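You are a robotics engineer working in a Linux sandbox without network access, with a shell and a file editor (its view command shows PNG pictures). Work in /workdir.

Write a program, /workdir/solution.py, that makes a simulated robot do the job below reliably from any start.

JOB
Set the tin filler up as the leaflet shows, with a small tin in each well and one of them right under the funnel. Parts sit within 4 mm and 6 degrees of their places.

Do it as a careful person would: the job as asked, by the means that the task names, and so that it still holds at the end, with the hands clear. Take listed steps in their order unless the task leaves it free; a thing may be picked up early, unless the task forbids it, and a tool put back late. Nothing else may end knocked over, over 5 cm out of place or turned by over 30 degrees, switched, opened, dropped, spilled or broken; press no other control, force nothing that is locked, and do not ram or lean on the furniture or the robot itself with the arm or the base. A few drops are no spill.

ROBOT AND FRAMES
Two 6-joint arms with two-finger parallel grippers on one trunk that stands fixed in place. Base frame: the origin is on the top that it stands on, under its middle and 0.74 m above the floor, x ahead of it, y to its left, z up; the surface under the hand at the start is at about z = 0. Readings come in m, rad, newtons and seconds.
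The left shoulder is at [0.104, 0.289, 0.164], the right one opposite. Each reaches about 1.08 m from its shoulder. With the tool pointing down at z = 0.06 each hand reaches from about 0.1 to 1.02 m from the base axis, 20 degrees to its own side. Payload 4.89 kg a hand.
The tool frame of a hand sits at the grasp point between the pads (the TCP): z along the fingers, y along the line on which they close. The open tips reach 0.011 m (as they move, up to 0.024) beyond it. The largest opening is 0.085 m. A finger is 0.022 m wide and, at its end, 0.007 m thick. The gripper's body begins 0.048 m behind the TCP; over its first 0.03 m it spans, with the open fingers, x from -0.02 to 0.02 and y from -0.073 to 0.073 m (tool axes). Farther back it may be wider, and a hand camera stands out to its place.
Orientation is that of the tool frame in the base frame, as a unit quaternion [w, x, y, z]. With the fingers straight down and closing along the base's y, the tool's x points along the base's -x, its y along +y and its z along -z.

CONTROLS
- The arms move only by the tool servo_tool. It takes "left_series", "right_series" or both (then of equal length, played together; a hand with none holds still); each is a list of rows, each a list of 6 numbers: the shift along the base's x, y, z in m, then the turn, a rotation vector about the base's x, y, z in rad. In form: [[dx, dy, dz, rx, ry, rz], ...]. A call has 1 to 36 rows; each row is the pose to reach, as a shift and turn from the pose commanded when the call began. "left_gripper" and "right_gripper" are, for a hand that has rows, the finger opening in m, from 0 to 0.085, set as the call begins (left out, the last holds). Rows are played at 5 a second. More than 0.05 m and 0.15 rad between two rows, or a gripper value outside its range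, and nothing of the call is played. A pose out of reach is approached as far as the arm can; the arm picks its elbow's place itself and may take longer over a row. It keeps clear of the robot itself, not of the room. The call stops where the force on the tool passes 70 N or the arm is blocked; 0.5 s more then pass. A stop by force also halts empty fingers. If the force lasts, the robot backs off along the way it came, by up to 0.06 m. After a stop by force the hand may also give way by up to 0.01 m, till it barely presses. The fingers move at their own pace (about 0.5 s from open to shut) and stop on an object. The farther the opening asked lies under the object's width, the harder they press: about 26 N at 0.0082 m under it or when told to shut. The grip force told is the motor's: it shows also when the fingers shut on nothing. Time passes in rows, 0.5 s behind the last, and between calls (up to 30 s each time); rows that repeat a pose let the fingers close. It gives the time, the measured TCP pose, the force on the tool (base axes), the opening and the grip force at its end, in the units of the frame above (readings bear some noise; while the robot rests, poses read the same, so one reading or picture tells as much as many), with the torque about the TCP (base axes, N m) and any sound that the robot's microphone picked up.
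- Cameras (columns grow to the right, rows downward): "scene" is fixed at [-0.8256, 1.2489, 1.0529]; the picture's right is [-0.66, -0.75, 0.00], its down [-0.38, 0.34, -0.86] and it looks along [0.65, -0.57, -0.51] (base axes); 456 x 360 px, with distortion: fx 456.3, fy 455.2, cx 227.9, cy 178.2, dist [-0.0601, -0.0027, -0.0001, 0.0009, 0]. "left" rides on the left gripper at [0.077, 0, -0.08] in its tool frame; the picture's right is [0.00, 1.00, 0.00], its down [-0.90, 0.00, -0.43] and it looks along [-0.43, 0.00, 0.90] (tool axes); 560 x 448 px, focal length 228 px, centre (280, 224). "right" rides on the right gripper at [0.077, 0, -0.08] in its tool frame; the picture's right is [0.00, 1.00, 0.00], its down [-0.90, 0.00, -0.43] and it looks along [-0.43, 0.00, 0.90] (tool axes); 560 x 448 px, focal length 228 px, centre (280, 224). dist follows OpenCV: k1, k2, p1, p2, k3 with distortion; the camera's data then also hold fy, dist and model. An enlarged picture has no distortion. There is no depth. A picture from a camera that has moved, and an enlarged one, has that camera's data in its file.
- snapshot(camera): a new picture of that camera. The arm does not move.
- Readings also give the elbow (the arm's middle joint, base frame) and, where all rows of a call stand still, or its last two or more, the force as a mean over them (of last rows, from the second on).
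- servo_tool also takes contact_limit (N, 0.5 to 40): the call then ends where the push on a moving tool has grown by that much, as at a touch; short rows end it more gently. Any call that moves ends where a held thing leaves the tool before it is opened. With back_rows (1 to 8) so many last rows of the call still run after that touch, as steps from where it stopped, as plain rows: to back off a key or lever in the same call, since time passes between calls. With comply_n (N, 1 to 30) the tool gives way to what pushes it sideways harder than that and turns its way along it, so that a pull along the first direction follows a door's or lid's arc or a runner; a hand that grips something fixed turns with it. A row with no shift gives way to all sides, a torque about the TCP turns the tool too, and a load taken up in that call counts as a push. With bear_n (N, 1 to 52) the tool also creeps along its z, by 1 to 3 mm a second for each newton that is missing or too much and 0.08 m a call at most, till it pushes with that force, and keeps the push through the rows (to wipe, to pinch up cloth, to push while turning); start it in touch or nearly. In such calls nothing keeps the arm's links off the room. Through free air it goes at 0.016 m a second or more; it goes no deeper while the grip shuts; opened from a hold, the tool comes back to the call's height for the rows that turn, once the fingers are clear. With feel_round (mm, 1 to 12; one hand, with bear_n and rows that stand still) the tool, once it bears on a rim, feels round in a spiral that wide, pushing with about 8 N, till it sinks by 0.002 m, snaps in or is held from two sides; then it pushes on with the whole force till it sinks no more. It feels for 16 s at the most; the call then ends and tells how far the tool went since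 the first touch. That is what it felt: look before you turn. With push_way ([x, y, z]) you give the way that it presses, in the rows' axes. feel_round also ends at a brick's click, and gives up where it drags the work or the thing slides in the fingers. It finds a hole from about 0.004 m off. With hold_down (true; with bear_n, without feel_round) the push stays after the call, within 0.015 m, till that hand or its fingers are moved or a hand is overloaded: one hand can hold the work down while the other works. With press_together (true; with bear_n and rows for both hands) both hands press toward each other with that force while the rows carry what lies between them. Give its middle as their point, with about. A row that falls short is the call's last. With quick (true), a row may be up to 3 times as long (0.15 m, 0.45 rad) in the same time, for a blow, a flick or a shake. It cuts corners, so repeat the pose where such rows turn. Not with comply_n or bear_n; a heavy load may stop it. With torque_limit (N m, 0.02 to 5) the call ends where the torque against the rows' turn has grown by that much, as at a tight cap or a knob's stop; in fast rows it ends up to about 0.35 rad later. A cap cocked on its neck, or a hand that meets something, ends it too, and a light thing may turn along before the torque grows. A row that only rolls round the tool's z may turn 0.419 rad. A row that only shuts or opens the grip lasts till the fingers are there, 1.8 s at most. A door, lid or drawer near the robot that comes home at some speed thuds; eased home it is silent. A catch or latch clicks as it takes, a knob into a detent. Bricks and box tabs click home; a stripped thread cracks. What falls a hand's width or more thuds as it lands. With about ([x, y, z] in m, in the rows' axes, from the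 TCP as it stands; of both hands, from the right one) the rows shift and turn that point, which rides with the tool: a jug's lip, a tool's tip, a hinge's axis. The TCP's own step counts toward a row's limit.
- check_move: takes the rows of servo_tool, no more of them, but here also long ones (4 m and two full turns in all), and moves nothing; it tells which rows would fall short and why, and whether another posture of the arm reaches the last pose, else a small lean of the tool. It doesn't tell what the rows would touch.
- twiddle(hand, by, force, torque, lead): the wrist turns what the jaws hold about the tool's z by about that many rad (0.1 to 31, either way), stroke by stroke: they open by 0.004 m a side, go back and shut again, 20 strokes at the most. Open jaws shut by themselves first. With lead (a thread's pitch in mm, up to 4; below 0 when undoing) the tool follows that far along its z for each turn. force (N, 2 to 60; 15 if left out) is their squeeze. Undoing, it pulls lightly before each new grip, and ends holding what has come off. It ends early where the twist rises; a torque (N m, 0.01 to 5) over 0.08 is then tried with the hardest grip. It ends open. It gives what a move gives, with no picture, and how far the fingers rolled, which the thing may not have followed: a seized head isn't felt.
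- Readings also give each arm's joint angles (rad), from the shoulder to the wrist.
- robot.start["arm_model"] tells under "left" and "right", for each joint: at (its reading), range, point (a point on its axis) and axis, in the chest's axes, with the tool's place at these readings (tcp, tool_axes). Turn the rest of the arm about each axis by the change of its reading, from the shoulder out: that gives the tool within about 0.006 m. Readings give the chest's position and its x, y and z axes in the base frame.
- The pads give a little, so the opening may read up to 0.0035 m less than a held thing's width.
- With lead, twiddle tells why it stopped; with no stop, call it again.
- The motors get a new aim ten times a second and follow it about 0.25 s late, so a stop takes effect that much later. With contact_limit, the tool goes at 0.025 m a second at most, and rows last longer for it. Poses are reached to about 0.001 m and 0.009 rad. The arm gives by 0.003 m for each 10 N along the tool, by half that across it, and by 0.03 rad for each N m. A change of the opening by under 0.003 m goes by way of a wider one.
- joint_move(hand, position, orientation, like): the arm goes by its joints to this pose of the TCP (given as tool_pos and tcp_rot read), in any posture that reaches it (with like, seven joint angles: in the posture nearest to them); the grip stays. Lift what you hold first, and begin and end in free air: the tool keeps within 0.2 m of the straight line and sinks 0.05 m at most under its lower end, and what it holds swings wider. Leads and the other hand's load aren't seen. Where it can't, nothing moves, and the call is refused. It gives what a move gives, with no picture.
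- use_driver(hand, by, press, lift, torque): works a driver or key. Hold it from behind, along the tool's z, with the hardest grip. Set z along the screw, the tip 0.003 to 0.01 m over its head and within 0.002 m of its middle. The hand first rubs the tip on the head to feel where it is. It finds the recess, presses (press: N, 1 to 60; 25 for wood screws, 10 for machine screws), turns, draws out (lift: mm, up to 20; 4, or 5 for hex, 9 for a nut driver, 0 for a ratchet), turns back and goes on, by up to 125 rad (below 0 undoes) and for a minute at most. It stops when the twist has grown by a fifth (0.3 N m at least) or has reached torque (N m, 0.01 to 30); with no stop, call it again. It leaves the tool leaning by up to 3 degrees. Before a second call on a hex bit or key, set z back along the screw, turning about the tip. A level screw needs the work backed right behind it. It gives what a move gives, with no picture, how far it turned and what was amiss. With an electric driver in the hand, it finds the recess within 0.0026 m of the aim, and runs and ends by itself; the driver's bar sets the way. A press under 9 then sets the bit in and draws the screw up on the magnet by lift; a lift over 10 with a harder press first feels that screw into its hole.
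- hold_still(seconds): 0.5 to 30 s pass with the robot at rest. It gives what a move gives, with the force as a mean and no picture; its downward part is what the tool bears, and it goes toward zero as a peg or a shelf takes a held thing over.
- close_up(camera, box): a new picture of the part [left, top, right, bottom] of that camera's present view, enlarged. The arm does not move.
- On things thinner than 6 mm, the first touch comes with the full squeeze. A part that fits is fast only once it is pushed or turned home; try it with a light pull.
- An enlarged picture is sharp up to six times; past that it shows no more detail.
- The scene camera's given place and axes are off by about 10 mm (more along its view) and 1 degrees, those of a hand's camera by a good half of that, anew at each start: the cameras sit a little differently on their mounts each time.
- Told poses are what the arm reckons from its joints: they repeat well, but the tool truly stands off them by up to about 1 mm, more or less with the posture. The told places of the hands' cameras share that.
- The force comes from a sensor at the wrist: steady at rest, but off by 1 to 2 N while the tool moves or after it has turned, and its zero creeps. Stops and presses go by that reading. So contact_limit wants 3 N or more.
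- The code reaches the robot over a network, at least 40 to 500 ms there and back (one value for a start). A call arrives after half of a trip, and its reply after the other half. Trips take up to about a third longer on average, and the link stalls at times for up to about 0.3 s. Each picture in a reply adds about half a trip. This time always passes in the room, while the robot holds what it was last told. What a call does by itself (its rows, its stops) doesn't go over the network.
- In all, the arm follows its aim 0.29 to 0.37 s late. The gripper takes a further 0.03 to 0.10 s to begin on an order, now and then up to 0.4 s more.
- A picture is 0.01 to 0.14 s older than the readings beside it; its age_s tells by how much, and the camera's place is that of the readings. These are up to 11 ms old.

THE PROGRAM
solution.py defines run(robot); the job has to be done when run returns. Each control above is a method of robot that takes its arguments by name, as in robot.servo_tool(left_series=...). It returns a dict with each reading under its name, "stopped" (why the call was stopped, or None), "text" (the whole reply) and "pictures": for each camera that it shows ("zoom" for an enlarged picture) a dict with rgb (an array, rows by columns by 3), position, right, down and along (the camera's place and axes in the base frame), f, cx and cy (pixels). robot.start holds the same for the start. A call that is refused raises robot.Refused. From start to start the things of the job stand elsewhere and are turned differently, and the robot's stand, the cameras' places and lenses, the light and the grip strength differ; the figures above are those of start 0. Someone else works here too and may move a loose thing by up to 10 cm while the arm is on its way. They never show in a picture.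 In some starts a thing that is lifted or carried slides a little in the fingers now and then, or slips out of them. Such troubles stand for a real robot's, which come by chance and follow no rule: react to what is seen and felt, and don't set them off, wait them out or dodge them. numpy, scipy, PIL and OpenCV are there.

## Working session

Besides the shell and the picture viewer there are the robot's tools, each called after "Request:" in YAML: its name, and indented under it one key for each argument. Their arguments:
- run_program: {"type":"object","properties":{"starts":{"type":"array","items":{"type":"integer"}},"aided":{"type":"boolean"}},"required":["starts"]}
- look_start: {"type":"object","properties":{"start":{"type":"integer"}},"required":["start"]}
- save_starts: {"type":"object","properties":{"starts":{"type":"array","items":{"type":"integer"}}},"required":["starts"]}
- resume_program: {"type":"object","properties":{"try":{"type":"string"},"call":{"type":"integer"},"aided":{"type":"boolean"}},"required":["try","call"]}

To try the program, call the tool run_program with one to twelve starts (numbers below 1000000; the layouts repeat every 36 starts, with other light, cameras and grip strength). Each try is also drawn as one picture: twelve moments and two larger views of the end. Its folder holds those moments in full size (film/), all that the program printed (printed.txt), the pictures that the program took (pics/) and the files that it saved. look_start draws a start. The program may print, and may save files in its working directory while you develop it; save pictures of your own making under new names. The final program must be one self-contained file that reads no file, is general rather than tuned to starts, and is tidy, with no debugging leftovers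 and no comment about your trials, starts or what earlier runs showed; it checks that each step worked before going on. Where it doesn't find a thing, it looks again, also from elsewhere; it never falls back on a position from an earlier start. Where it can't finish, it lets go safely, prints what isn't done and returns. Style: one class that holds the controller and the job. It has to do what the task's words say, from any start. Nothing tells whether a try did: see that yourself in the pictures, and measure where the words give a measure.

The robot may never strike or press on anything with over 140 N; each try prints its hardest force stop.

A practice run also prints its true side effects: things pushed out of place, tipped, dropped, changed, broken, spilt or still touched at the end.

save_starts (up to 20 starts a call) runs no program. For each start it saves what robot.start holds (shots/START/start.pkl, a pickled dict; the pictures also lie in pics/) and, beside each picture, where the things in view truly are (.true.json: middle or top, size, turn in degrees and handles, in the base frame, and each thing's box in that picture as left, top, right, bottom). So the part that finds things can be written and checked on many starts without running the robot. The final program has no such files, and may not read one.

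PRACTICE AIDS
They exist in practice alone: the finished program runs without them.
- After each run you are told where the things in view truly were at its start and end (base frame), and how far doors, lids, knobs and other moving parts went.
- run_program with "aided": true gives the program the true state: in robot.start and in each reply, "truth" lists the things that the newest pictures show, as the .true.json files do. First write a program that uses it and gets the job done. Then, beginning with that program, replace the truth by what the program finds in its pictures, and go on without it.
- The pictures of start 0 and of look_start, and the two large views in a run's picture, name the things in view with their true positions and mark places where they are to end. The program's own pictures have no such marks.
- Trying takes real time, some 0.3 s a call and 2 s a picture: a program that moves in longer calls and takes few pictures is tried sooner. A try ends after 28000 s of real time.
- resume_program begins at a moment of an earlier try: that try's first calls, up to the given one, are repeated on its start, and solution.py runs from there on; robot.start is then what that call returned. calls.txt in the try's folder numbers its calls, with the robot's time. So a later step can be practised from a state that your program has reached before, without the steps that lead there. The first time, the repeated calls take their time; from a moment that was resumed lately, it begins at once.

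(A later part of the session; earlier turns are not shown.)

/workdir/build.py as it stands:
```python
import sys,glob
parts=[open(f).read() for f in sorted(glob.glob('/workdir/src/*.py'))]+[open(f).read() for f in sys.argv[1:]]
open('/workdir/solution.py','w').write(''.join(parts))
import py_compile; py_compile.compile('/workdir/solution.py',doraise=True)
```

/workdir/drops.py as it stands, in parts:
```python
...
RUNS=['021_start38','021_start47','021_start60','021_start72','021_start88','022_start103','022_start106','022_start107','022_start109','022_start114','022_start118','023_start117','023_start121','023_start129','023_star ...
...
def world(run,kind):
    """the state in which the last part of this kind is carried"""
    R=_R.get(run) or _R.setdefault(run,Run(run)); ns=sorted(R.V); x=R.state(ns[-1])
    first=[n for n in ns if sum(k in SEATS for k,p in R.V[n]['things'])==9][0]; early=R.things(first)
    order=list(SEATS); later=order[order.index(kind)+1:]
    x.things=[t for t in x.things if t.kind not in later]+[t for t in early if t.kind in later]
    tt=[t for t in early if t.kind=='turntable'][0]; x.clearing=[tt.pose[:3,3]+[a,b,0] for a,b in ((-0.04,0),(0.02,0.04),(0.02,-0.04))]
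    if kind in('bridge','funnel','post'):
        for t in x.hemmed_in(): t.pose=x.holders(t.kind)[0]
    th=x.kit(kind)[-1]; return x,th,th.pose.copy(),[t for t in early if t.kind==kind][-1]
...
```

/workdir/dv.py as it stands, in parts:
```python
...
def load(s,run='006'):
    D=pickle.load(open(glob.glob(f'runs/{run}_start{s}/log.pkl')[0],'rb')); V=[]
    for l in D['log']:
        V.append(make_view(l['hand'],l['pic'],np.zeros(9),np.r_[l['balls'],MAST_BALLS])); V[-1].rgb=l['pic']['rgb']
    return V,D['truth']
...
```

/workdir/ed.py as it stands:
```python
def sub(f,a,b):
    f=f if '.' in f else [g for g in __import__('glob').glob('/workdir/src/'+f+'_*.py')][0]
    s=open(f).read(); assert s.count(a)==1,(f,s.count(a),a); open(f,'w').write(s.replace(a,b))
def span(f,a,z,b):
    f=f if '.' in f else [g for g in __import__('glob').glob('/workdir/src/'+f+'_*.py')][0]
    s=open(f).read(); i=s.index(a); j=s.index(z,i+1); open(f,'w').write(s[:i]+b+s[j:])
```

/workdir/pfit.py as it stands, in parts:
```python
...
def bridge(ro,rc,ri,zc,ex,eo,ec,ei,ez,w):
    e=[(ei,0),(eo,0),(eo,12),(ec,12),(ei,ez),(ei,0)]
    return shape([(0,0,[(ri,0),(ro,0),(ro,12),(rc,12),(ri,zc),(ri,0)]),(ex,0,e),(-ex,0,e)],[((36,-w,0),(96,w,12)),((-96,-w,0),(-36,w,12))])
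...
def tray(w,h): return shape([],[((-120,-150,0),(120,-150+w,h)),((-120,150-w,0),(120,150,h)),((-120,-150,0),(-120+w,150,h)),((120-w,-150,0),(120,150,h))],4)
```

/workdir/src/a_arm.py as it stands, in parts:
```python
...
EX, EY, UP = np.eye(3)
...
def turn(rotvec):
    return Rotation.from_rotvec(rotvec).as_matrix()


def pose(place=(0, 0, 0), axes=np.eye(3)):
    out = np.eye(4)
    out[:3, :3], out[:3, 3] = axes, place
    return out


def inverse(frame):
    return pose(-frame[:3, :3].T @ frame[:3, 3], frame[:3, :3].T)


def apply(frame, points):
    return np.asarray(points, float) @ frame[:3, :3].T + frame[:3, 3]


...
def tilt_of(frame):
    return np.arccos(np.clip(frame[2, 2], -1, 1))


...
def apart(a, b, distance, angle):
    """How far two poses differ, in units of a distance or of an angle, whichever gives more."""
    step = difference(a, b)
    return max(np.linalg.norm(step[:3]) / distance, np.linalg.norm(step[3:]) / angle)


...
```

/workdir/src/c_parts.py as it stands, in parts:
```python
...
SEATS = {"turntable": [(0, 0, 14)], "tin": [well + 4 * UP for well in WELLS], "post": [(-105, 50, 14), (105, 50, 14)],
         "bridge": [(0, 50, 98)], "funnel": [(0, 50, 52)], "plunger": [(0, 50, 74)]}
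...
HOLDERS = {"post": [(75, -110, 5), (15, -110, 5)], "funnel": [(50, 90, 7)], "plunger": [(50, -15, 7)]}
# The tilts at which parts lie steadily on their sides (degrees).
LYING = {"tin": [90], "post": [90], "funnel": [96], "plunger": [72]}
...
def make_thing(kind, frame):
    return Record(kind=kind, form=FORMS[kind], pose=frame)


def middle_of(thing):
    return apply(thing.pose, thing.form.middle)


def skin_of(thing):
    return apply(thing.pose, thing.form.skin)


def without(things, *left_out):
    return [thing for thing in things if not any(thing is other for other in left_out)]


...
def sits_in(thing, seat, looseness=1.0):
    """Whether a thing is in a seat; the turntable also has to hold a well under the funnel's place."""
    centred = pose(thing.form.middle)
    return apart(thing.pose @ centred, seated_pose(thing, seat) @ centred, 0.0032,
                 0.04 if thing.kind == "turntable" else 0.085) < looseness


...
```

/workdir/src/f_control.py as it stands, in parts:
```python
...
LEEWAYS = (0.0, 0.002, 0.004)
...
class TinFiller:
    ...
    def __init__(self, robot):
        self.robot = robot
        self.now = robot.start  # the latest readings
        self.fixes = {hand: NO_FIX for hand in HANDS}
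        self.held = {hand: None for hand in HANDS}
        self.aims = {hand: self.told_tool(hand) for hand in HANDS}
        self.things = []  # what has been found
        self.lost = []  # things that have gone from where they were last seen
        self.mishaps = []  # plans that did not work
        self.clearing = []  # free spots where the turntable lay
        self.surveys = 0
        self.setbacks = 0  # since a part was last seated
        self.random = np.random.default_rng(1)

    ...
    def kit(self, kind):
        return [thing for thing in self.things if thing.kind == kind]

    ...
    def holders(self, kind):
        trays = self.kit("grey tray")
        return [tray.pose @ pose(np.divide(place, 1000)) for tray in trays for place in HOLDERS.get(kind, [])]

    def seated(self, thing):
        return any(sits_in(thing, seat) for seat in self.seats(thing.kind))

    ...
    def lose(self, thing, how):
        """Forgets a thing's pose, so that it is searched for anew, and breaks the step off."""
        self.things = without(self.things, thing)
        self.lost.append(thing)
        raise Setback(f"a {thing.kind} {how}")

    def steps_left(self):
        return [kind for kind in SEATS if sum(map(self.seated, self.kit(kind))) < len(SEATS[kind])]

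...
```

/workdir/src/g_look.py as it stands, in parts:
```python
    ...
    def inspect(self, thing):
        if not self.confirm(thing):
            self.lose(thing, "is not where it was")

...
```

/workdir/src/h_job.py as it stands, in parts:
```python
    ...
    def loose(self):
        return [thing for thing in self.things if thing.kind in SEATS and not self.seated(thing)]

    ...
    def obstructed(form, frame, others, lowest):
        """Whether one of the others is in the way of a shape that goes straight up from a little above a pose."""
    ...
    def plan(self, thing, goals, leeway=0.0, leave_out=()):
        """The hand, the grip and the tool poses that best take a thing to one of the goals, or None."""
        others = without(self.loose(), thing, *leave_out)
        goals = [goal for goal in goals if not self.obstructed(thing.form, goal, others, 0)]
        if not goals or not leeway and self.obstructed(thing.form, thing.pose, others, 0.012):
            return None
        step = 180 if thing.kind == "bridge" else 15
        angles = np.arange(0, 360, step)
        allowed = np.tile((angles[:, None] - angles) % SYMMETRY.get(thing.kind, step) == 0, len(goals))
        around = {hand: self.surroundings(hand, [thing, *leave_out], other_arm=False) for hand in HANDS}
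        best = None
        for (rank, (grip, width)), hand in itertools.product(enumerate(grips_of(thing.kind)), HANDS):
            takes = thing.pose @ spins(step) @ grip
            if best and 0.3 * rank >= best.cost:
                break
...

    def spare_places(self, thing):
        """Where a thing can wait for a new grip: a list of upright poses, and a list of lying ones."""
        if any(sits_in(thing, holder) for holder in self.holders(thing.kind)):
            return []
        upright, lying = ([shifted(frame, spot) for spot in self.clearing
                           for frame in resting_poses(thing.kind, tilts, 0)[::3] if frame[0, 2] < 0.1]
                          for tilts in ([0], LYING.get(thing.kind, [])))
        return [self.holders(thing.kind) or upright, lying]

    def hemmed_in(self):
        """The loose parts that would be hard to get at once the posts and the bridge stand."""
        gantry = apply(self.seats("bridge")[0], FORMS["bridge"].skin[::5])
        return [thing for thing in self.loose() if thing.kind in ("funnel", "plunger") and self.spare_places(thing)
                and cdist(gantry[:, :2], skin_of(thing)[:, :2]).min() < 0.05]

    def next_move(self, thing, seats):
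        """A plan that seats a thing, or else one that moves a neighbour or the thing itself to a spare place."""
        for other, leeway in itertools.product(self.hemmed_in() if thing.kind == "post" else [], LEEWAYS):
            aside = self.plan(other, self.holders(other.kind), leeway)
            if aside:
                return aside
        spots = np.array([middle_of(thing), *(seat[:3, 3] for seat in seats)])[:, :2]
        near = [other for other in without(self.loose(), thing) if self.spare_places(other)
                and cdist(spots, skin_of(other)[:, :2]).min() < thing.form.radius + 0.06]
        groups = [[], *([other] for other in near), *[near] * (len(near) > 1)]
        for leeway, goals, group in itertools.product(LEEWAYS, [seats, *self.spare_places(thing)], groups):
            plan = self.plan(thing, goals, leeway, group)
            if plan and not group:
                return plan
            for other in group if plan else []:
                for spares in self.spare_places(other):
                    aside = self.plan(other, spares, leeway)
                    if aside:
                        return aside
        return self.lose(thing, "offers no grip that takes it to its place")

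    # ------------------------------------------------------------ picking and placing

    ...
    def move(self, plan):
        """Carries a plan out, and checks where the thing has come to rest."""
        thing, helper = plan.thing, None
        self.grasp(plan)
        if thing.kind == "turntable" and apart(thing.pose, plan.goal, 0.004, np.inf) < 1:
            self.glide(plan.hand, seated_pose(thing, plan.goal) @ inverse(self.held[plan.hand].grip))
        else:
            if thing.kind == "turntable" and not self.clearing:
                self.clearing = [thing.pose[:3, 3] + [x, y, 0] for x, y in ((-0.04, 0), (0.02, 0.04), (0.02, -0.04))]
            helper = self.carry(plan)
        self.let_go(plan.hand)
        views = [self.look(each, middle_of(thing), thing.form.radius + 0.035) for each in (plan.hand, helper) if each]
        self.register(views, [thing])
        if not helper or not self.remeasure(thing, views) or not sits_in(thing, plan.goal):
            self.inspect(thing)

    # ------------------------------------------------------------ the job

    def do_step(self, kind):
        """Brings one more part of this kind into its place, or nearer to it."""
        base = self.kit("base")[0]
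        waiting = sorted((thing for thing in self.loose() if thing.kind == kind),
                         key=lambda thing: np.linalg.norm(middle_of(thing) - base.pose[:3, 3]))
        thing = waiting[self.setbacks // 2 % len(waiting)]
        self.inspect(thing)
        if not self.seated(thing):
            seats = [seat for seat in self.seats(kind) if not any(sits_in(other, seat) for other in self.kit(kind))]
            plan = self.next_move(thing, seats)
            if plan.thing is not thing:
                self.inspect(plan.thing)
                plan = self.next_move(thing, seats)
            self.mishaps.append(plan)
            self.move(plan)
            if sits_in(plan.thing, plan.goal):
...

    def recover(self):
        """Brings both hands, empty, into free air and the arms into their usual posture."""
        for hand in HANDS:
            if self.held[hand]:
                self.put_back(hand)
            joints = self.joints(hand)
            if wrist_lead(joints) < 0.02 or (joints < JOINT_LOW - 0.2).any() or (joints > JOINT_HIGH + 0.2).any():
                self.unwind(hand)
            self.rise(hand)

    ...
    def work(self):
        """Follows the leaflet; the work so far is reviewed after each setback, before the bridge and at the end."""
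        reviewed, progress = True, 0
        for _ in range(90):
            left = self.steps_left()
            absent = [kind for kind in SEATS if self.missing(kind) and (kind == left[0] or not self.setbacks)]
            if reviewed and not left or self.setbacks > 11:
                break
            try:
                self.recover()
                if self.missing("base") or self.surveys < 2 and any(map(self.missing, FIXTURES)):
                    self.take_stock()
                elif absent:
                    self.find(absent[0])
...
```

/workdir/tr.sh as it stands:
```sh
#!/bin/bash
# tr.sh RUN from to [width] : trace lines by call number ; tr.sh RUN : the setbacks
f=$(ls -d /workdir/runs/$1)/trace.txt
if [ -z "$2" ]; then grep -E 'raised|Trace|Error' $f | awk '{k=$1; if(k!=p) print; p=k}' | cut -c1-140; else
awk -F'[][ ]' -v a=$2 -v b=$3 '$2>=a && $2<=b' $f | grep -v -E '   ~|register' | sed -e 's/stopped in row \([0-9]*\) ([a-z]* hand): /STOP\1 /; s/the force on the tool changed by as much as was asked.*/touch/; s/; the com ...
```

```bash
cd /workdir && cat > t51.py <<'EOF'
from drops import *
D=pickle.load(open('drops.pkl','rb')); kind=sys.argv[1]
for i in eval(sys.argv[2]):
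    run,T=D[kind][i]; x,th,seat,src=world(run,kind); th.pose=T.copy(); t=time.time()
    built=[o for k in ('funnel','bridge','post') for o in sorted(x.kit(k),key=lambda o:np.linalg.norm(middle_of(o)-middle_of(th))) if x.seated(o)]; r='NONE'
    for n in range(1,len(built)+1):
        for lee,(g,goals) in itertools.product(LEEWAYS,enumerate(x.spare_places(th))):
            p=x.plan(th,goals,lee,built[:n])
            if p: r=f'{[o.kind for o in built[:n]]} lee {lee} goal {g} w{p.width}'; break
        if p: break
    print(kind,i,(apply(inverse(x.kit('base')[0].pose),middle_of(th))*1000).round(),round(np.degrees(tilt_of(T))),r,f'{time.time()-t:.1f}s',flush=True)
EOF
export OMP_NUM_THREADS=1 OPENBLAS_NUM_THREADS=1; (timeout 500 python3 t51.py funnel "[0, 2, 3, 4, 6, 9, 16, 21, 26, 29, 30, 35, 40, 44, 50, 52, 63, 65, 67, 69, 71, 73, 81, 86, 90, 91, 95]" > o51a.txt & timeout 500 python3 t51.py plunger "[2, 15, 19, 20, 24, 32, 55, 68, 74, 87]" > o51b.txt; wait); cat o51a.txt o51b.txt
```

```text
funnel 0 [-77.  33.  47.] 70 ['bridge'] lee 0.0 goal 0 w0.056 1.0s
funnel 2 [66. 57. 48.] 67 ['bridge'] lee 0.0 goal 0 w0.056 1.7s
funnel 3 [-37.  32.  56.] 88 ['bridge'] lee 0.0 goal 0 w0.056 1.1s
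funnel 4 [-104.   99.   42.] 67 ['bridge'] lee 0.004 goal 0 w0.056 3.5s
funnel 6 [-162.   73.   32.] 72 ['bridge', 'post'] lee 0.0 goal 0 w0.056 3.2s
funnel 9 [77. 74. 47.] 91 ['bridge'] lee 0.0 goal 0 w0.056 1.1s
funnel 16 [40. 20. 56.] 84 ['bridge'] lee 0.0 goal 1 w0.066 1.7s
funnel 21 [-89.  83.  48.] 97 ['bridge'] lee 0.0 goal 0 w0.056 1.5s
funnel 26 [-179.   27.   45.] 95 ['bridge', 'post'] lee 0.0 goal 0 w0.056 3.3s
funnel 29 [48. 87. 47.] 85 ['bridge'] lee 0.0 goal 0 w0.056 1.4s
funnel 30 [48. 49. 46.] 67 ['bridge'] lee 0.0 goal 0 w0.056 2.0s
funnel 35 [-24. 104.  47.] 90 ['bridge'] lee 0.0 goal 0 w0.056 1.0s
funnel 40 [-74.  36.  44.] 61 ['bridge'] lee 0.0 goal 0 w0.056 2.5s
funnel 44 [-114.    0.   42.] 67 ['bridge', 'post'] lee 0.0 goal 0 w0.056 4.0s
funnel 50 [156.  24.  28.] 67 ['bridge'] lee 0.004 goal 0 w0.056 2.0s
funnel 52 [-176.   -6.   46.] 97 NONE 6.1s
funnel 63 [43. 65. 52.] 102 ['bridge'] lee 0.0 goal 1 w0.066 2.2s
funnel 65 [-52.  54.  53.] 82 ['bridge'] lee 0.0 goal 0 w0.056 1.3s
funnel 67 [43. 85. 43.] 68 ['bridge'] lee 0.0 goal 0 w0.056 1.0s
funnel 69 [66. 58. 51.] 89 ['bridge'] lee 0.0 goal 0 w0.056 1.2s
funnel 71 [-21. 125.  42.] 67 ['bridge'] lee 0.0 goal 0 w0.056 1.6s
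funnel 73 [-68.  50.  44.] 61 ['bridge'] lee 0.0 goal 0 w0.056 1.8s
funnel 81 [-51.  46.  51.] 67 ['bridge'] lee 0.0 goal 0 w0.056 2.7s
funnel 86 [107.  98.  39.] 56 ['bridge'] lee 0.0 goal 0 w0.056 3.1s
funnel 90 [-44.  91.  50.] 67 ['bridge'] lee 0.0 goal 0 w0.056 1.5s
funnel 91 [-48.  38.  51.] 92 ['bridge'] lee 0.0 goal 1 w0.066 2.0s
funnel 95 [-72.  60.  52.] 97 ['bridge'] lee 0.0 goal 0 w0.056 1.2s
plunger 2 [68. 60. 36.] 69 ['funnel', 'bridge'] lee 0.0 goal 0 w0.023600000000000003 5.9s
plunger 15 [-206. -123.   45.] 123 ['funnel', 'bridge', 'post'] lee 0.0 goal 1 w0.006 28.2s
plunger 19 [-76. 110.  28.] 63 ['funnel', 'bridge'] lee 0.0 goal 0 w0.023600000000000003 7.3s
plunger 20 [-68.  33.  44.] 83 ['funnel', 'bridge'] lee 0.0 goal 0 w0.023600000000000003 6.5s
plunger 24 [-124.  108.   28.] 63 ['funnel', 'bridge'] lee 0.0 goal 0 w0.023600000000000003 7.1s
plunger 32 [-92. 110.  28.] 63 ['funnel', 'bridge'] lee 0.0 goal 0 w0.023600000000000003 5.3s
plunger 55 [-26.   4.  37.] 72 ['funnel', 'bridge'] lee 0.0 goal 0 w0.023600000000000003 5.5s
plunger 68 [24. 47. 44.] 85 ['funnel', 'bridge'] lee 0.0 goal 0 w0.023600000000000003 5.3s
plunger 74 [-41.  55.  38.] 80 ['funnel', 'bridge', 'post'] lee 0.0 goal 0 w0.023600000000000003 11.7s
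plunger 87 [-65.  25.  36.] 69 ['funnel', 'bridge'] lee 0.0 goal 0 w0.023600000000000003 6.2s
```

```bash
cd /workdir && cp -r src src_031 && grep -h "plan bridge 36" runs/*/trace.txt | grep -v none | cut -c1-150 | head; grep -l "plan bridge 36" runs/*/trace.txt; python3 - <<'EOF'
from ed import *
sub('c','''# The tilts at which parts lie steadily''','''# Where the bridge can lie lengthwise on each tray.
BRIDGE_RESTS = {"grey tray": (-70, 0, 17), "black tray": (0, 0, 5)}
# The tilts at which parts lie steadily''')
sub('f','''        self.surveys = 0
''','''        self.stranded = []  # the kind of part for whose sake others have been taken off again
        self.surveys = 0
''')
sub('h','''        if not goals or not leeway and self.obstructed(thing.form, thing.pose, others, 0.012):
            return None
''','''        roof = [bridge for bridge in without(self.kit("bridge"), *leave_out)
                if thing.kind != "turntable" and bridge.pose[2, 3] > skin_of(thing)[:, 2].max()]
        if not goals or self.obstructed(thing.form, thing.pose, roof if leeway else roof + others, 0.012):
            return None
''')
span('h','''    def spare_places(self''','''        upright, lying =''','''    def spare_places(self, thing):
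        """Where a thing can wait for a new grip: lists of poses, the handiest list first."""
        if any(sits_in(thing, holder) for holder in self.holders(thing.kind)):
            return []
        if thing.kind == "bridge":
            rests = [tray.pose @ pose(np.divide(place, 1000), turn(UP * np.pi / 2))
                     for kind, place in BRIDGE_RESTS.items() for tray in self.kit(kind)]
            return [[rest] for rest in rests if apart(rest, thing.pose, 0.1, np.inf) > 1]
''')
span('h','''    def next_move(self''','''    # ------------------------------------------------------------ picking''','''    def aside(self, things, leeways=LEEWAYS):
        """A plan that takes one of these things to a spare place, or None."""
        plans = (self.plan(thing, spares, leeway)
                 for thing in things for leeway in leeways for spares in self.spare_places(thing))
        return next(filter(None, plans), None)

    def take_down(self, thing, goal_lists, near):
        """A plan that takes the topmost part off the filler again, if what stands there bars the way to a thing."""
        built = [other for other in self.things if self.seated(other) and other.kind not in ("turntable", "tin")]
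        built.sort(key=lambda other: (-list(SEATS).index(other.kind), apart(other.pose, thing.pose, 1, np.inf)))
        if built and any(self.plan(thing, goals, LEEWAYS[-1], near + built) for goals in goal_lists):
            return self.aside(built[:1])
        return None

    def next_move(self, thing, seats):
        """A plan that seats a thing, or else one that moves the thing itself or what is in its way to a spare place."""
        for other, leeway in itertools.product(self.hemmed_in() if thing.kind in ("post", "bridge") else [], LEEWAYS):
            plan = self.plan(other, self.holders(other.kind), leeway)
            if plan:
                return plan
        spots = np.array([middle_of(thing), *(seat[:3, 3] for seat in seats)])[:, :2]
        near = [other for other in without(self.loose(), thing) if self.spare_places(other)
                and cdist(spots, skin_of(other)[:, :2]).min() < thing.form.radius + 0.06]
        groups = [[], *([other] for other in near), *[near] * (len(near) > 1)]
        goal_lists = [seats, *self.spare_places(thing)]
        for leeway, goals, group in itertools.product(LEEWAYS, goal_lists, groups):
            plan = self.plan(thing, goals, leeway, group)
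            if plan and group:
                plan = self.aside(group, [leeway])
            if plan:
                return plan
        return self.take_down(thing, goal_lists, near) or self.lose(thing, "offers no grip that takes it to its place")

''')
span('h','''        self.inspect(thing)
        if not self.seated(thing):
            seats''','''    def recover''','''        self.inspect(thing)
        seats = [seat for seat in self.seats(kind)
                 if kind in self.steps_left()[:1] and not any(sits_in(other, seat) for other in self.kit(kind))]
        if not self.seated(thing) and (seats or self.spare_places(thing)):
            plan = self.next_move(thing, seats)
            if plan.thing is not thing:
                self.inspect(plan.thing)
                plan = self.next_move(thing, seats)
            if self.seated(plan.thing):
                self.stranded = [kind]
            self.mishaps.append(plan)
            self.move(plan)
            if sits_in(plan.thing, plan.goal):
                self.mishaps.pop()
            if plan.thing is not thing:
                return
        self.stranded = []

''')
sub('h','''            left = self.steps_left()
            absent''','''            left = self.stranded + self.steps_left()
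            absent''')
EOF
cat > t52.py <<'EOF'
# plays the whole recovery with ideal moves
from drops import *
D=pickle.load(open('drops.pkl','rb')); kind=sys.argv[1]
for i in eval(sys.argv[2]):
    run,T=D[kind][i]; x,th,seat,src=world(run,kind); th.pose=T.copy(); t=time.time(); L=[]
    x.inspect=lambda t:None
    def move(p):
        L.append(p.thing.kind[:2]+('+' if any(sits_in(make_thing(p.thing.kind,p.goal),s) for s in x.seats(p.thing.kind)) else '-')+p.hand[0]+('!' if p.opening<min(p.width+.0119,.0849) else '')); p.thing.pose=p.put@inverse(p.take)@p.thing.pose
    x.move=move
    try:
        while kind in x.steps_left() and len(L)<14: x.do_step((x.stranded+x.steps_left())[0])
    except Setback as e: L.append(str(e))
    print(kind,i,*L,f'{time.time()-t:.0f}s',flush=True)
EOF
export OMP_NUM_THREADS=1 OPENBLAS_NUM_THREADS=1; (timeout 500 python3 t52.py funnel "[0, 2, 3, 4, 6, 9, 16, 21, 26, 29, 30, 35, 40, 44, 50, 52, 63, 65, 67, 69, 71, 73, 81, 86, 90, 91, 95]" > o51a.txt 2>&1 & timeout 500 python3 t52.py plunger "[2, 15, 19, 20, 24, 32, 55, 68, 74, 87]" > o51b.txt 2>&1; wait); cat o51a.txt o51b.txt
```

```text
[393 752s c194] plan bridge 36 0.0 ['funnel', 'plunger'] left 1.73 0.022 take [371.3 132.3 124.4] [ -0.8   0.  -10. ] put [ 459.  -129.6   31.3] [  0.
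[396 768s c205] plan bridge 36 0.0 ['funnel', 'plunger'] right 1.28 0.078 take [366.4  77.5 114.7] [ -0.8   0.  -10. ] put [ 444.7 -182.7   21.4] [  0
[457 912s c246] plan bridge 36 0.002 [] right 1.62 0.078 take [366.2  77.5 112.3] [ -0.8   0.  -10. ] put [ 444.7 -182.7   18.9] [  0.   0. -10.]
runs/010_start4/trace.txt
runs/017_start69/trace.txt
funnel 0 br-l fu-l br+l fu+l 10s
funnel 2 br-l fu-r br+l fu+l 8s
funnel 3 br-l fu-l br+l fu+l 9s
funnel 4 br-l fu-l! br+l fu+l 10s
funnel 6 br-l po-l fu-r po+l br+l fu+l 18s
funnel 9 br-l fu-l br+l fu+l 7s
funnel 16 br-l fu-l br+l fu+r 9s
funnel 21 br-l fu-l br+l fu+l 9s
funnel 26 br-l po-r fu-l po+r br+l fu+l 27s
funnel 29 br-l fu-l br+l fu+l 8s
funnel 30 br-l fu-r br+l fu+l 8s
funnel 35 br-l fu-l br+l fu+l 7s
funnel 40 br-l fu-l br+l fu+l 10s
funnel 44 br-l po-l! fu-l po+r br+l fu+l 28s
funnel 50 br-l fu-l! br+l fu+l 14s
funnel 52 a funnel offers no grip that takes it to its place 3s
funnel 63 br-l fu-l br+l br-l fu-l br+l br-l fu-l br+l br-l fu-l br+l br-l fu-l 52s
funnel 65 br-l fu-l br+l fu+l 7s
funnel 67 br-l fu-l br+l fu+l 6s
funnel 69 br-l fu-l br+l fu+l 7s
funnel 71 br-l fu-l br+l fu+l 6s
funnel 73 br-l fu-l br+l fu+l 10s
funnel 81 br-l fu-r br+l fu+l 7s
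funnel 86 br-l fu-l br+l fu+l 8s
funnel 90 br-l fu-l br+l fu+l 5s
funnel 91 br-l fu-r br+l fu+r 10s
funnel 95 br-l fu-l br+l fu+l 8s
plunger 2 fu-l br-l pl-r br+l fu+l pl+l 15s
plunger 15 fu-l br-l po-r pl-l pl-r! po+r br+l fu+l pl+r 104s
plunger 19 fu-l br-l pl-l br+l fu+l pl+l 16s
plunger 20 fu-l br-l pl-r br+l fu+l pl+l 21s
plunger 24 fu-l br-l pl-l br+l fu+l pl+l 14s
plunger 32 fu-l br-l pl-l br+l fu+l pl+l 16s
plunger 55 fu-l br-l pl-r br+l fu+l pl+l 16s
plunger 68 fu-l br-l pl-l br+l fu+l pl+l 15s
plunger 74 fu-l br-l po-r pl-r po+r br+l fu+l pl+r 34s
plunger 87 fu-l br-l pl-l br+l fu+l pl+l 11s
```

```bash
cd /workdir && cat > t53.py <<'EOF'
# which lying spare places lead on?
from drops import *
kind=sys.argv[1]
for run in RUNS[::-1][:int(sys.argv[2])]:
    x,th,seat,src=world(run,kind); t=time.time(); L=[]; ly=x.spare_places(th)[1]
    for g in ly:
        th.pose=g; r='-'
        for lee,(c,goals) in itertools.product(LEEWAYS[::2],(('s',[seat]),('h',x.spare_places(th)[0]))):
            if x.plan(th,goals,lee): r=c.upper() if lee==0 else c; break
        L.append(r)
    print(kind,run,np.round(x.clearing[0],2),''.join(L),f'{time.time()-t:.0f}s',flush=True)
print([round(np.degrees(np.arctan2(g[1,2],g[0,2]))) for g in ly])
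EOF
export OMP_NUM_THREADS=1 OPENBLAS_NUM_THREADS=1; ( (timeout 280 python3 t53.py funnel 16; timeout 250 python3 t53.py post 6) > o51a.txt 2>&1 & (timeout 400 python3 t53.py plunger 8; timeout 130 python3 t53.py tin 6) > o51b.txt 2>&1; wait); cat o51a.txt o51b.txt
```

```text
funnel 029_start239 [ 0.34 -0.01  0.01] -SSSS---------- 4s
funnel 023_start141 [ 0.36 -0.21  0.01] SSSSSSSSSSSSSSS 21s
funnel 023_start129 [ 0.37 -0.2   0.  ] SSSSSSSSSSSSSSS 25s
funnel 023_start121 [ 0.37 -0.2   0.01] SSSSSSSSSSSSSSS 27s
funnel 023_start117 [ 0.37 -0.3   0.  ] SSSSSSSSSSSSSSS 24s
funnel 022_start118 [ 0.34 -0.23  0.01] SSSSSSSSsSSSSSS 22s
funnel 022_start114 [ 0.32 -0.25  0.01] SSSSSSSSSSSSSSS 29s
funnel 022_start109 [ 0.38 -0.22  0.  ] SSSSSSSSSSSSSSS 22s
funnel 022_start107 [ 0.38 -0.29  0.01] SSSSSSSSSSSSSSS 21s
funnel 022_start106 [ 0.38 -0.19  0.01] SSSSSSSSSSSSSSS 24s
funnel 022_start103 [ 0.38 -0.24  0.01] SSSSSSSSSSSSSSS 20s
funnel 021_start88 [ 0.38 -0.28  0.01] SSSSSSSSSSSSSSS 19s
post 029_start239 [ 0.34 -0.01  0.01] s-----s-------------- 31s
post 023_start141 [ 0.36 -0.21  0.01] SHHSSSSSSSSsSSSHHSSSS 29s
post 023_start129 [ 0.37 -0.2   0.  ] SSSSSSSSSSSSSSSSSSSSS 35s
post 023_start121 [ 0.37 -0.2   0.01] SSHSSSSSSSSsSSSSSSSSS 32s
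post 023_start117 [ 0.37 -0.3   0.  ] HHHSSSSSSSSSSSHHSSSSS 31s
post 022_start118 [ 0.34 -0.23  0.01] SHHSSSSSSSSSSSSHHSSSS 23s
[-180, -156, -132, -108, 108, 132, 156, -180, -156, -132, -108, 108, 132, 156, -180, -156, -132, -108, 108, 132, 156]
plunger 029_start239 [ 0.34 -0.01  0.01] -SSSS---------- 6s
plunger 023_start141 [ 0.36 -0.21  0.01] SSSSSSSSSSSSSSS 23s
plunger 023_start129 [ 0.37 -0.2   0.  ] SSSSSSSSSSSSSSS 22s
plunger 023_start121 [ 0.37 -0.2   0.01] SSSSSSSSSSSSSSS 23s
plunger 023_start117 [ 0.37 -0.3   0.  ] SSSSSSSSSSSSSSS 29s
plunger 022_start118 [ 0.34 -0.23  0.01] SSSSSSSSSSSSSSS 25s
plunger 022_start114 [ 0.32 -0.25  0.01] SSSSSSSSSSSSSSS 26s
plunger 022_start109 [ 0.38 -0.22  0.  ] SSSSSSSSSSSSSSS 23s
[-180, -144, -108, 108, 144, -180, -144, -108, 108, 144, -180, -144, -108, 108, 144]
tin 029_start239 [ 0.34 -0.01  0.01] hh----h----hhh- 16s
tin 023_start141 [ 0.36 -0.21  0.01] H-HHHHHHHhHHHHH 29s
tin 023_start129 [ 0.37 -0.2   0.  ] h-HHHHHHHHHHHHH 34s
tin 023_start121 [ 0.37 -0.2   0.01] H-HHHHHHHhHHHHH 33s
```

```bash
cd /workdir && python3 build.py dev_tail.py && sed -i "s/first=\[n for n in ns if sum(k in SEATS for k,p in R.V\[n\]\['things'\])==9\]\[0\]; early=R.things(first)/first=[n for n in ns if sum(k in SEATS for k,p in R.V[n]['things'])==9][0]; early=R.things(first)/; s/x.clearing=\[tt.pose\[:3,3\]+/x.clearing=[(np.array([0.415,-0.295,0.005]) if '239' in run else tt.pose[:3,3])+/" drops.py && grep -n clearing drops.py | cut -c1-200
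```

```text
12:    tt=[t for t in early if t.kind=='turntable'][0]; x.clearing=[(np.array([0.415,-0.295,0.005]) if '239' in run else tt.pose[:3,3])+[a,b,0] for a,b in ((-0.04,0),(0.02,0.04),(0.02,-0.04))]
```

Request:
resume_program:
  try: "031_start268"
  call: 429
  aided: true

```text
start 268: the program ran to its end; ended at 3191 s after 904 calls; force stops 2, the hardest at 83 N; side effects: none; picture: runs/033_start268/film.png
truly, at the start (base frame, m): filler base middle [0.407, 0.008, 0.018], turned -92.0 degrees; turntable middle [0.424, -0.275, 0.028], turned -164.0 degrees; small tin middle [0.212, -0.123, 0.01], turned 69.0 degrees; small tin middle [0.12, -0.236, 0.01], turned -75.0 degrees; small tin middle [0.266, -0.277, 0.015], turned 134.0 degrees; filler post middle [0.267, 0.287, 0.056], turned -90.0 degrees; funnel bridge middle [0.377, 0.373, 0.023], turned 0.0 degrees; dropping funnel middle [0.391, 0.171, 0.034], turned -35.0 degrees; pink sock middle [0.615, 0.208, 0.016], its own corners (two of the hem, then the upper outer ends) [[0.684, 0.198, 0.01], [0.577, 0.188, 0.049], [0.658, 0.207, 0.002], [0.659, 0.152, 0.009]], the middle of its top edge [0.611, 0.252, 0.001], 40% lying open; filler leaflet middle [0.64, -0.205, 0.133], turned -90.0 degrees; grey parts tray middle [0.377, 0.303, 0.045], turned -90.0 degrees; black parts tray middle [0.365, -0.295, 0.006], turned -90.0 degrees; pink sock middle [0.547, 0.501, 0.011], its own corners (two of the hem, then the upper outer ends) [[0.469, 0.463, 0.003], [0.573, 0.498, 0.019], [0.566, 0.484, 0.002], [0.55, 0.503, 0.001]], the middle of its top edge [0.549, 0.582, 0.005], 45% lying open
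truly, at the end (base frame, m): filler base middle [0.238, -0.137, 0.018], turned -64.0 degrees; turntable middle [0.223, -0.145, 0.037], turned -65.0 degrees; small tin middle [0.22, -0.195, 0.028], turned 111.0 degrees; small tin middle [0.183, -0.116, 0.028], turned -7.0 degrees; small tin middle [0.269, -0.123, 0.028], turned -171.0 degrees; filler post middle [0.313, -0.218, 0.065], turned -100.0 degrees; filler post middle [0.222, -0.028, 0.065], turned -84.0 degrees; funnel bridge middle [0.267, -0.124, 0.104], turned -65.0 degrees; dropping funnel middle [0.267, -0.124, 0.105], turned -138.0 degrees; plunger middle [0.164, 0.278, 0.029], turned -120.0 degrees
truly, parts that move: door lever turns from 0 (shut) to 40 (open) degrees: -0 at the start, -0 to -0 on the way, -0 at the end
Setback: the left hand is caught on something
Setback: the left hand is caught on something
Setback: the left hand is caught on something
Setback: a tin was not found
Setback: a tin was not found
Setback: a tin was not found
Setback: a tin was not found
Setback: a tin was not found
Setback: a tin was not found
Setback: a tin was not found
Setback: a tin was not found
Setback: a tin was not found
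Setback: a tin was not found
Setback: a tin was not found
Setback: a tin was not found
Setback: a tin was not found
Not in place: tin, post, bridge, funnel, plunger
calls 904 pics 555 t 3191 cpu 1222
```

```bash
cd /workdir && cp solution_031.py solution.py; ./tr.sh 033_start268 | head -20; grep -E "identify|plan |do_step" runs/033_start268/trace.txt | head -50 | cut -c1-220; grep -n -i "force on the tool\|blocked" runs/033_start268/trace.txt | grep -v "as was asked" | cut -c1-300
```

```text
[2 1032s c1] rise raised Setback('the left hand is caught on something')
[4 1036s c1] rise raised Setback('the left hand is caught on something')
[6 1039s c1] rise raised Setback('the left hand is caught on something')
[7 1044s c1] travel raised Setback('the right arm fell short: ')
[78 1213s c87] travel raised Setback("a pose is out of the left arm's reach")
[121 1338s c147] find raised Setback('a tin was not found')
[220 1563s c283] find raised Setback('a tin was not found')
[285 1721s c375] find raised Setback('a tin was not found')
[347 1862s c459] find raised Setback('a tin was not found')
[472 2163s c588] find raised Setback('a tin was not found')
[527 2296s c668] find raised Setback('a tin was not found')
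[577 2409s c743] find raised Setback('a tin was not found')
[639 2554s c824] find raised Setback('a tin was not found')
[645 2566s c824] travel raised Setback("a pose is out of the left arm's reach")
[693 2690s c906] find raised Setback('a tin was not found')
[698 2698s c906] travel raised Setback("a pose is out of the left arm's reach")
[711 2720s c907] travel raised Setback("a pose is out of the right arm's reach")
[743 2821s c970] find raised Setback('a tin was not found')
[804 2961s c1055] find raised Setback('a tin was not found')
[856 3083s c1144] find raised Setback('a tin was not found')
[50 1100s c7] identify leaflet ['0.58 err[-24.6  -0.1  -0.8] T62.5/0 Y0.0/-90.0']
[50 1100s c16] identify grey tray ['0.44 err[ 0.3 -0.4 -0.3] T0.0/0 Y-89.4/-90.0']
[50 1100s c21] identify black tray ['0.34 err[-0.1 -0.1  0. ] T0.0/0 Y-62.2/-62.0']
[50 1100s c25] identify turntable ['0.17 err[-0.2 -0.7 -0. ] T0.0/0 Y55.3/-65.0']
[64 1157s c46] identify bridge []
[64 1157s c48] identify tin []
[64 1157s c60] identify funnel []
[64 1157s c83] identify plunger ['0.37 err[ 1.1 -0.6  0.5] T90.8/90']
[64 1157s c85] identify post []
```

View /workdir/runs/033_start268/film.png

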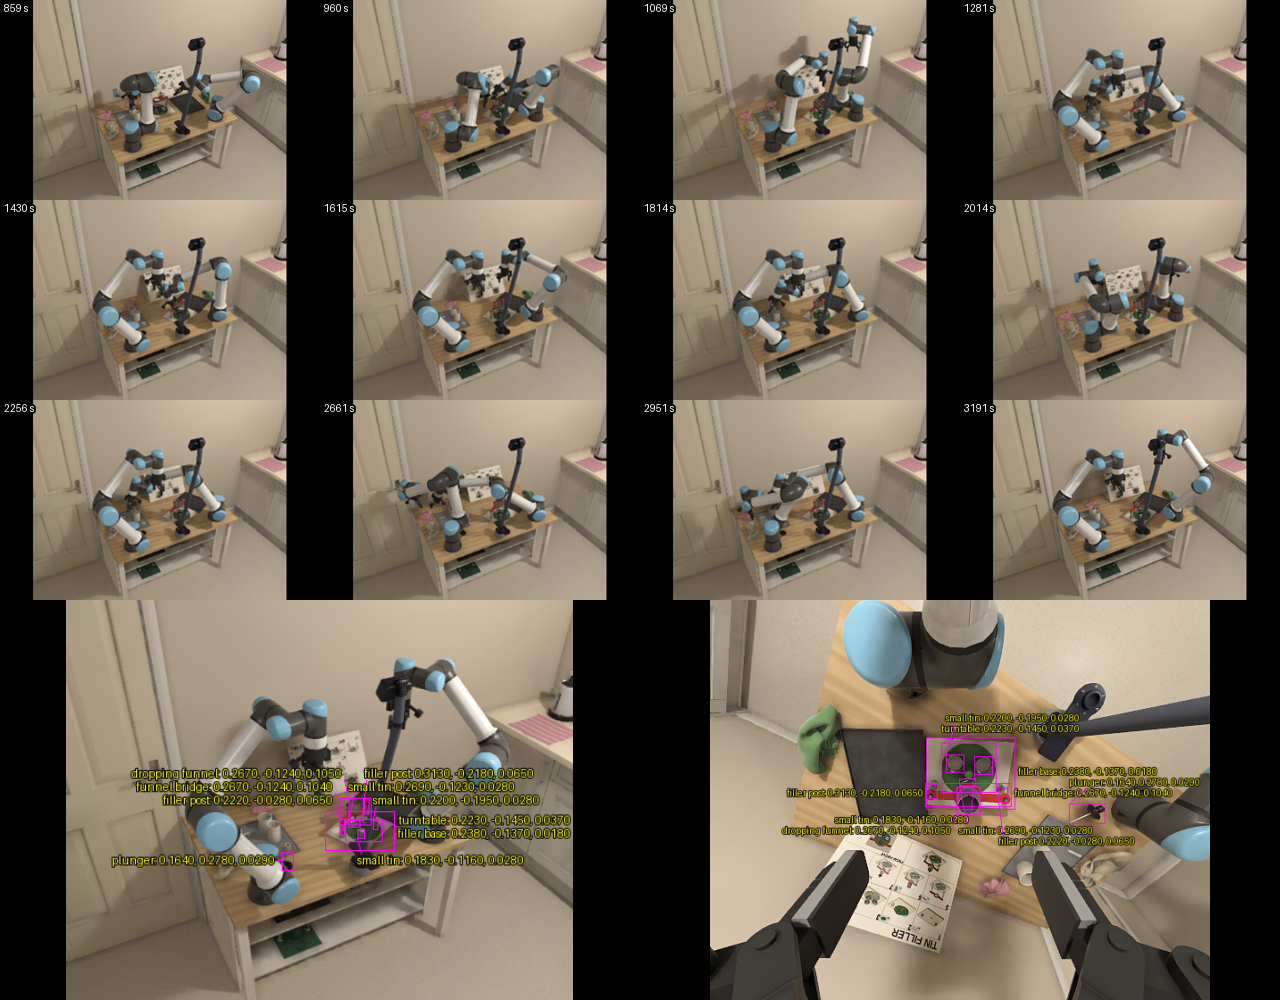

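```bash
cd /workdir && head -32 runs/033_start268/trace.txt | cut -c1-260; ls runs/033_start268/pics | head -8; ls runs/033_start268/film; sed -n 420,440p runs/033_start268/calls.txt; grep -n -v -E "(servo_tool|close_up|snapshot)$" runs/033_start268/calls.txt | head; python3 - <<'EOF'
import pickle
D=pickle.load(open('runs/033_start268/log.pkl','rb'))
for e in D['events'][:8]: print([l for l in e.split('\n') if l.startswith(('stopped','t:','left_tool_pos','left_wrist_force'))])
for n in sorted(D['views'])[:6]: print(n,[(t['name'],t['centre']) for t in D['views'][n]['truth'] if t['name'] in('filler base','dropping funnel')])
EOF
```

```text
[1 1027s c1]    . l 8 [ 7.5 14.6 36.5] {'t_limit': 10} lag [ 9.1 11.8 35.3 -4.7 -0.1 -1.4] F [0.  2.7 2.9] w86.4 g0.8 stopped in row 4 (left hand): the force on the tool changed by as much as was asked; the commanded pose now lies on the row's line, as far alo
[1 1027s c1]    TEXT stops so far: 2, the hardest at 83 N
[2 1032s c1]    . l 27 [  0.   0. 130.] {'t_limit': 18} lag [ 1.2 -0.2 42.2 37.4  9.1 -6. ] F [ 1.  -0.2 -1.6] w84.8 g0.0 stopped in row 22 (left hand): the force on the tool changed by as much as was asked (hand on the other arm); the commanded pose now lies 
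[2 1032s c1]    TEXT stops so far: 2, the hardest at 83 N
[2 1032s c1] rise raised Setback('the left hand is caught on something')
[3 1034s c1]    . l 8 [ 7.  15.8 36.1] {'t_limit': 10} lag [ 5.8 12.9 30.8 -5.3 -2.4  1. ] F [ 1.   1.5 -1.2] w84.8 g0.1 stopped in row 4 (left hand): the force on the tool changed by as much as was asked (hand on the other arm); the commanded pose now lies on
[3 1034s c1]    TEXT stops so far: 2, the hardest at 83 N
[4 1036s c1]    . l 9 [ 0.  0. 40.] {'t_limit': 18} lag [ 0.9  0.8 24.5 10.8  8.5 -5.5] F [-1.1  1.  -2.3] w84.8 g0.1 stopped in row 7 (left hand): the force on the tool changed by as much as was asked (hand on the other arm); the commanded pose now lies on th
[4 1036s c1]    TEXT stops so far: 2, the hardest at 83 N
[4 1036s c1] rise raised Setback('the left hand is caught on something')
[5 1037s c1]    . l 9 [ 6.7 16.  36. ] {'t_limit': 10} lag [ 4.6 11.9 29.5 -6.3 -4.3  4.2] F [ 1.1  3.2 -0.9] w85.3 g0.6 stopped in row 4 (left hand): the force on the tool changed by as much as was asked (hand on the other arm); the commanded pose now lies on
[5 1037s c1]    TEXT stops so far: 2, the hardest at 83 N
[6 1039s c1]    . l 4 [ 0.  0. 20.] {'t_limit': 18} lag [ 0.   0.5  9.1 11.3  5.4  1.6] F [ 0.3  1.9 -1.2] w84.8 g0.1 stopped in row 4 (left hand): the force on the tool changed by as much as was asked (hand on the other arm); the commanded pose now lies on th
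[6 1039s c1]    TEXT stops so far: 2, the hardest at 83 N
[6 1039s c1] rise raised Setback('the left hand is caught on something')
[6 1039s c1] survey
[7 1044s c1]    . r 20 [ -81.8 -345.2  373.3] {'gripper': 0.085} lag [ 0.  -0.3  0.7 -7.   3.9  7.9] F [-0.7 -1.  -0.4] w85.3 g0.0  
[7 1044s c1]    TEXT stops so far: 2, the hardest at 83 N
[7 1044s c1] travel raised Setback('the right arm fell short: ')
[8 1049s c1]    . l 20 [ 62.9 553.7 187.8] {'gripper': 0.085} lag [-0.3 -0.7  0.2  5.8 -6.4  4.3] F [ 4.9 -1.4  7.1] w84.8 g0.1  
[8 1049s c1]    TEXT stops so far: 2, the hardest at 83 N
[12 1055s c1]    . l 21 [-152.4 -139.6    0.7] {'gripper': 0.085} lag [ 0.1  0.8 -0.4 -2.8 -4.9 -1.3] F [ 0.4 -0.6 -0.5] w84.8 g0.0  
[12 1055s c1]    TEXT stops so far: 2, the hardest at 83 N
[18 1060s c2]    . l 10 [ -53.9 -257.1   -0.1] {'gripper': 0.085} lag [ 0.4 -0.3  0.2  0.7  3.7 -1.1] F [ 1.1 -0.4  1.9] w84.8 g0.1  
[18 1060s c2]    TEXT stops so far: 2, the hardest at 83 N
[24 1067s c2]    . l 22 [   1.3 -123.5    0.7] {'gripper': 0.085} lag [-0.5 -0.   0.4 -2.6 -1.4  1.4] F [ 7.3 -1.4 10.7] w84.8 g0.0  
[24 1067s c2]    TEXT stops so far: 2, the hardest at 83 N
[25 1069s c2]    . l 3 [-0.7 -5.2 -0.6] {'gripper': 0.085} lag [ 0.   0.1 -0.6 -2.3  1.6 -2.5] F [ 7.5 -1.4 11.2] w84.8 g0.1  
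[25 1069s c2]    TEXT stops so far: 2, the hardest at 83 N
[31 1076s c2]    . l 24 [-312.4  376.4  193.3] {'gripper': 0.085} lag [-0.  -0.8  0.3 -1.1  2.3  3.3] F [ 2.  -0.7  1.9] w84.8 g0.1  
[31 1076s c2]    TEXT stops so far: 2, the hardest at 83 N
[32 1078s c2]    . l 4 [-30.6  41.2  34. ] {'gripper': 0.085} lag [ 0.1  0.4 -0.2 -1.1 -3.8 -8. ] F [ 1.4 -0.9  1.8] w84.8 g0.0  
1000_right.json
1000_right.png
1001_zoom.json
1001_zoom.png
1002_zoom.json
1002_zoom.png
1006_zoom.json
1006_zoom.png
00_859s.png
01_960s.png
02_1069s.png
03_1281s.png
04_1430s.png
05_1615s.png
06_1814s.png
07_2014s.png
08_2256s.png
09_2661s.png
10_2951s.png
11_3191s.png
420 1000.8 s servo_tool
421 1001.0 s close_up
422 1002.4 s servo_tool
423 1008.6 s servo_tool
424 1010.3 s servo_tool
425 1015.0 s servo_tool
426 1018.3 s servo_tool
427 1020.7 s servo_tool
428 1020.9 s close_up
429 1025.3 s servo_tool
430 1026.8 s servo_tool
431 1031.8 s servo_tool
432 1033.5 s servo_tool
433 1035.5 s servo_tool
434 1037.1 s servo_tool
435 1039.0 s servo_tool
436 1044.0 s servo_tool
437 1048.9 s servo_tool
438 1049.1 s snapshot
439 1049.5 s close_up
440 1049.8 s close_up
['t: 1026.8', 'left_tool_pos: [0.4229, -0.1996, 0.0162]', 'left_wrist_force: [0.0, 2.7, 2.9]', "stopped in row 4 (left hand): the force on the tool changed by as much as was asked; the commanded pose now lies on the row's line, as far along as the tool got"]
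['t: 1031.8', 'left_tool_pos: [0.4217, -0.1994, 0.104]', 'left_wrist_force: [1.0, -0.2, -1.6]', "stopped in row 22 (left hand): the force on the tool changed by as much as was asked (hand on the other arm); the commanded pose now lies on the row's line, as far along as the tool got"]
['t: 1033.5', 'left_tool_pos: [0.4229, -0.1965, 0.1093]', 'left_wrist_force: [1.0, 1.5, -1.2]', "stopped in row 4 (left hand): the force on the tool changed by as much as was asked (hand on the other arm); the commanded pose now lies on the row's line, as far along as the tool got"]
['t: 1035.5', 'left_tool_pos: [0.422, -0.1973, 0.1248]', 'left_wrist_force: [-1.1, 1.0, -2.3]', "stopped in row 7 (left hand): the force on the tool changed by as much as was asked (hand on the other arm); the commanded pose now lies on the row's line, as far along as the tool got"]
['t: 1037.1', 'left_tool_pos: [0.4241, -0.1932, 0.1313]', 'left_wrist_force: [1.1, 3.2, -0.9]', "stopped in row 4 (left hand): the force on the tool changed by as much as was asked (hand on the other arm); the commanded pose now lies on the row's line, as far along as the tool got"]
['t: 1039.0', 'left_tool_pos: [0.4241, -0.1937, 0.1422]', 'left_wrist_force: [0.3, 1.9, -1.2]', "stopped in row 4 (left hand): the force on the tool changed by as much as was asked (hand on the other arm); the commanded pose now lies on the row's line, as far along as the tool got"]
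9 [('filler base', [0.238, -0.137, 0.018]), ('dropping funnel', [0.268, -0.123, 0.105])]
10 [('filler base', [0.238, -0.137, 0.018]), ('dropping funnel', [0.268, -0.123, 0.105])]
11 [('filler base', [0.238, -0.137, 0.018]), ('dropping funnel', [0.268, -0.123, 0.105])]
13 [('filler base', [0.238, -0.137, 0.018]), ('dropping funnel', [0.268, -0.123, 0.105])]
14 [('filler base', [0.238, -0.137, 0.018]), ('dropping funnel', [0.268, -0.123, 0.105])]
15 [('filler base', [0.238, -0.137, 0.018]), ('dropping funnel', [0.268, -0.123, 0.105])]
```

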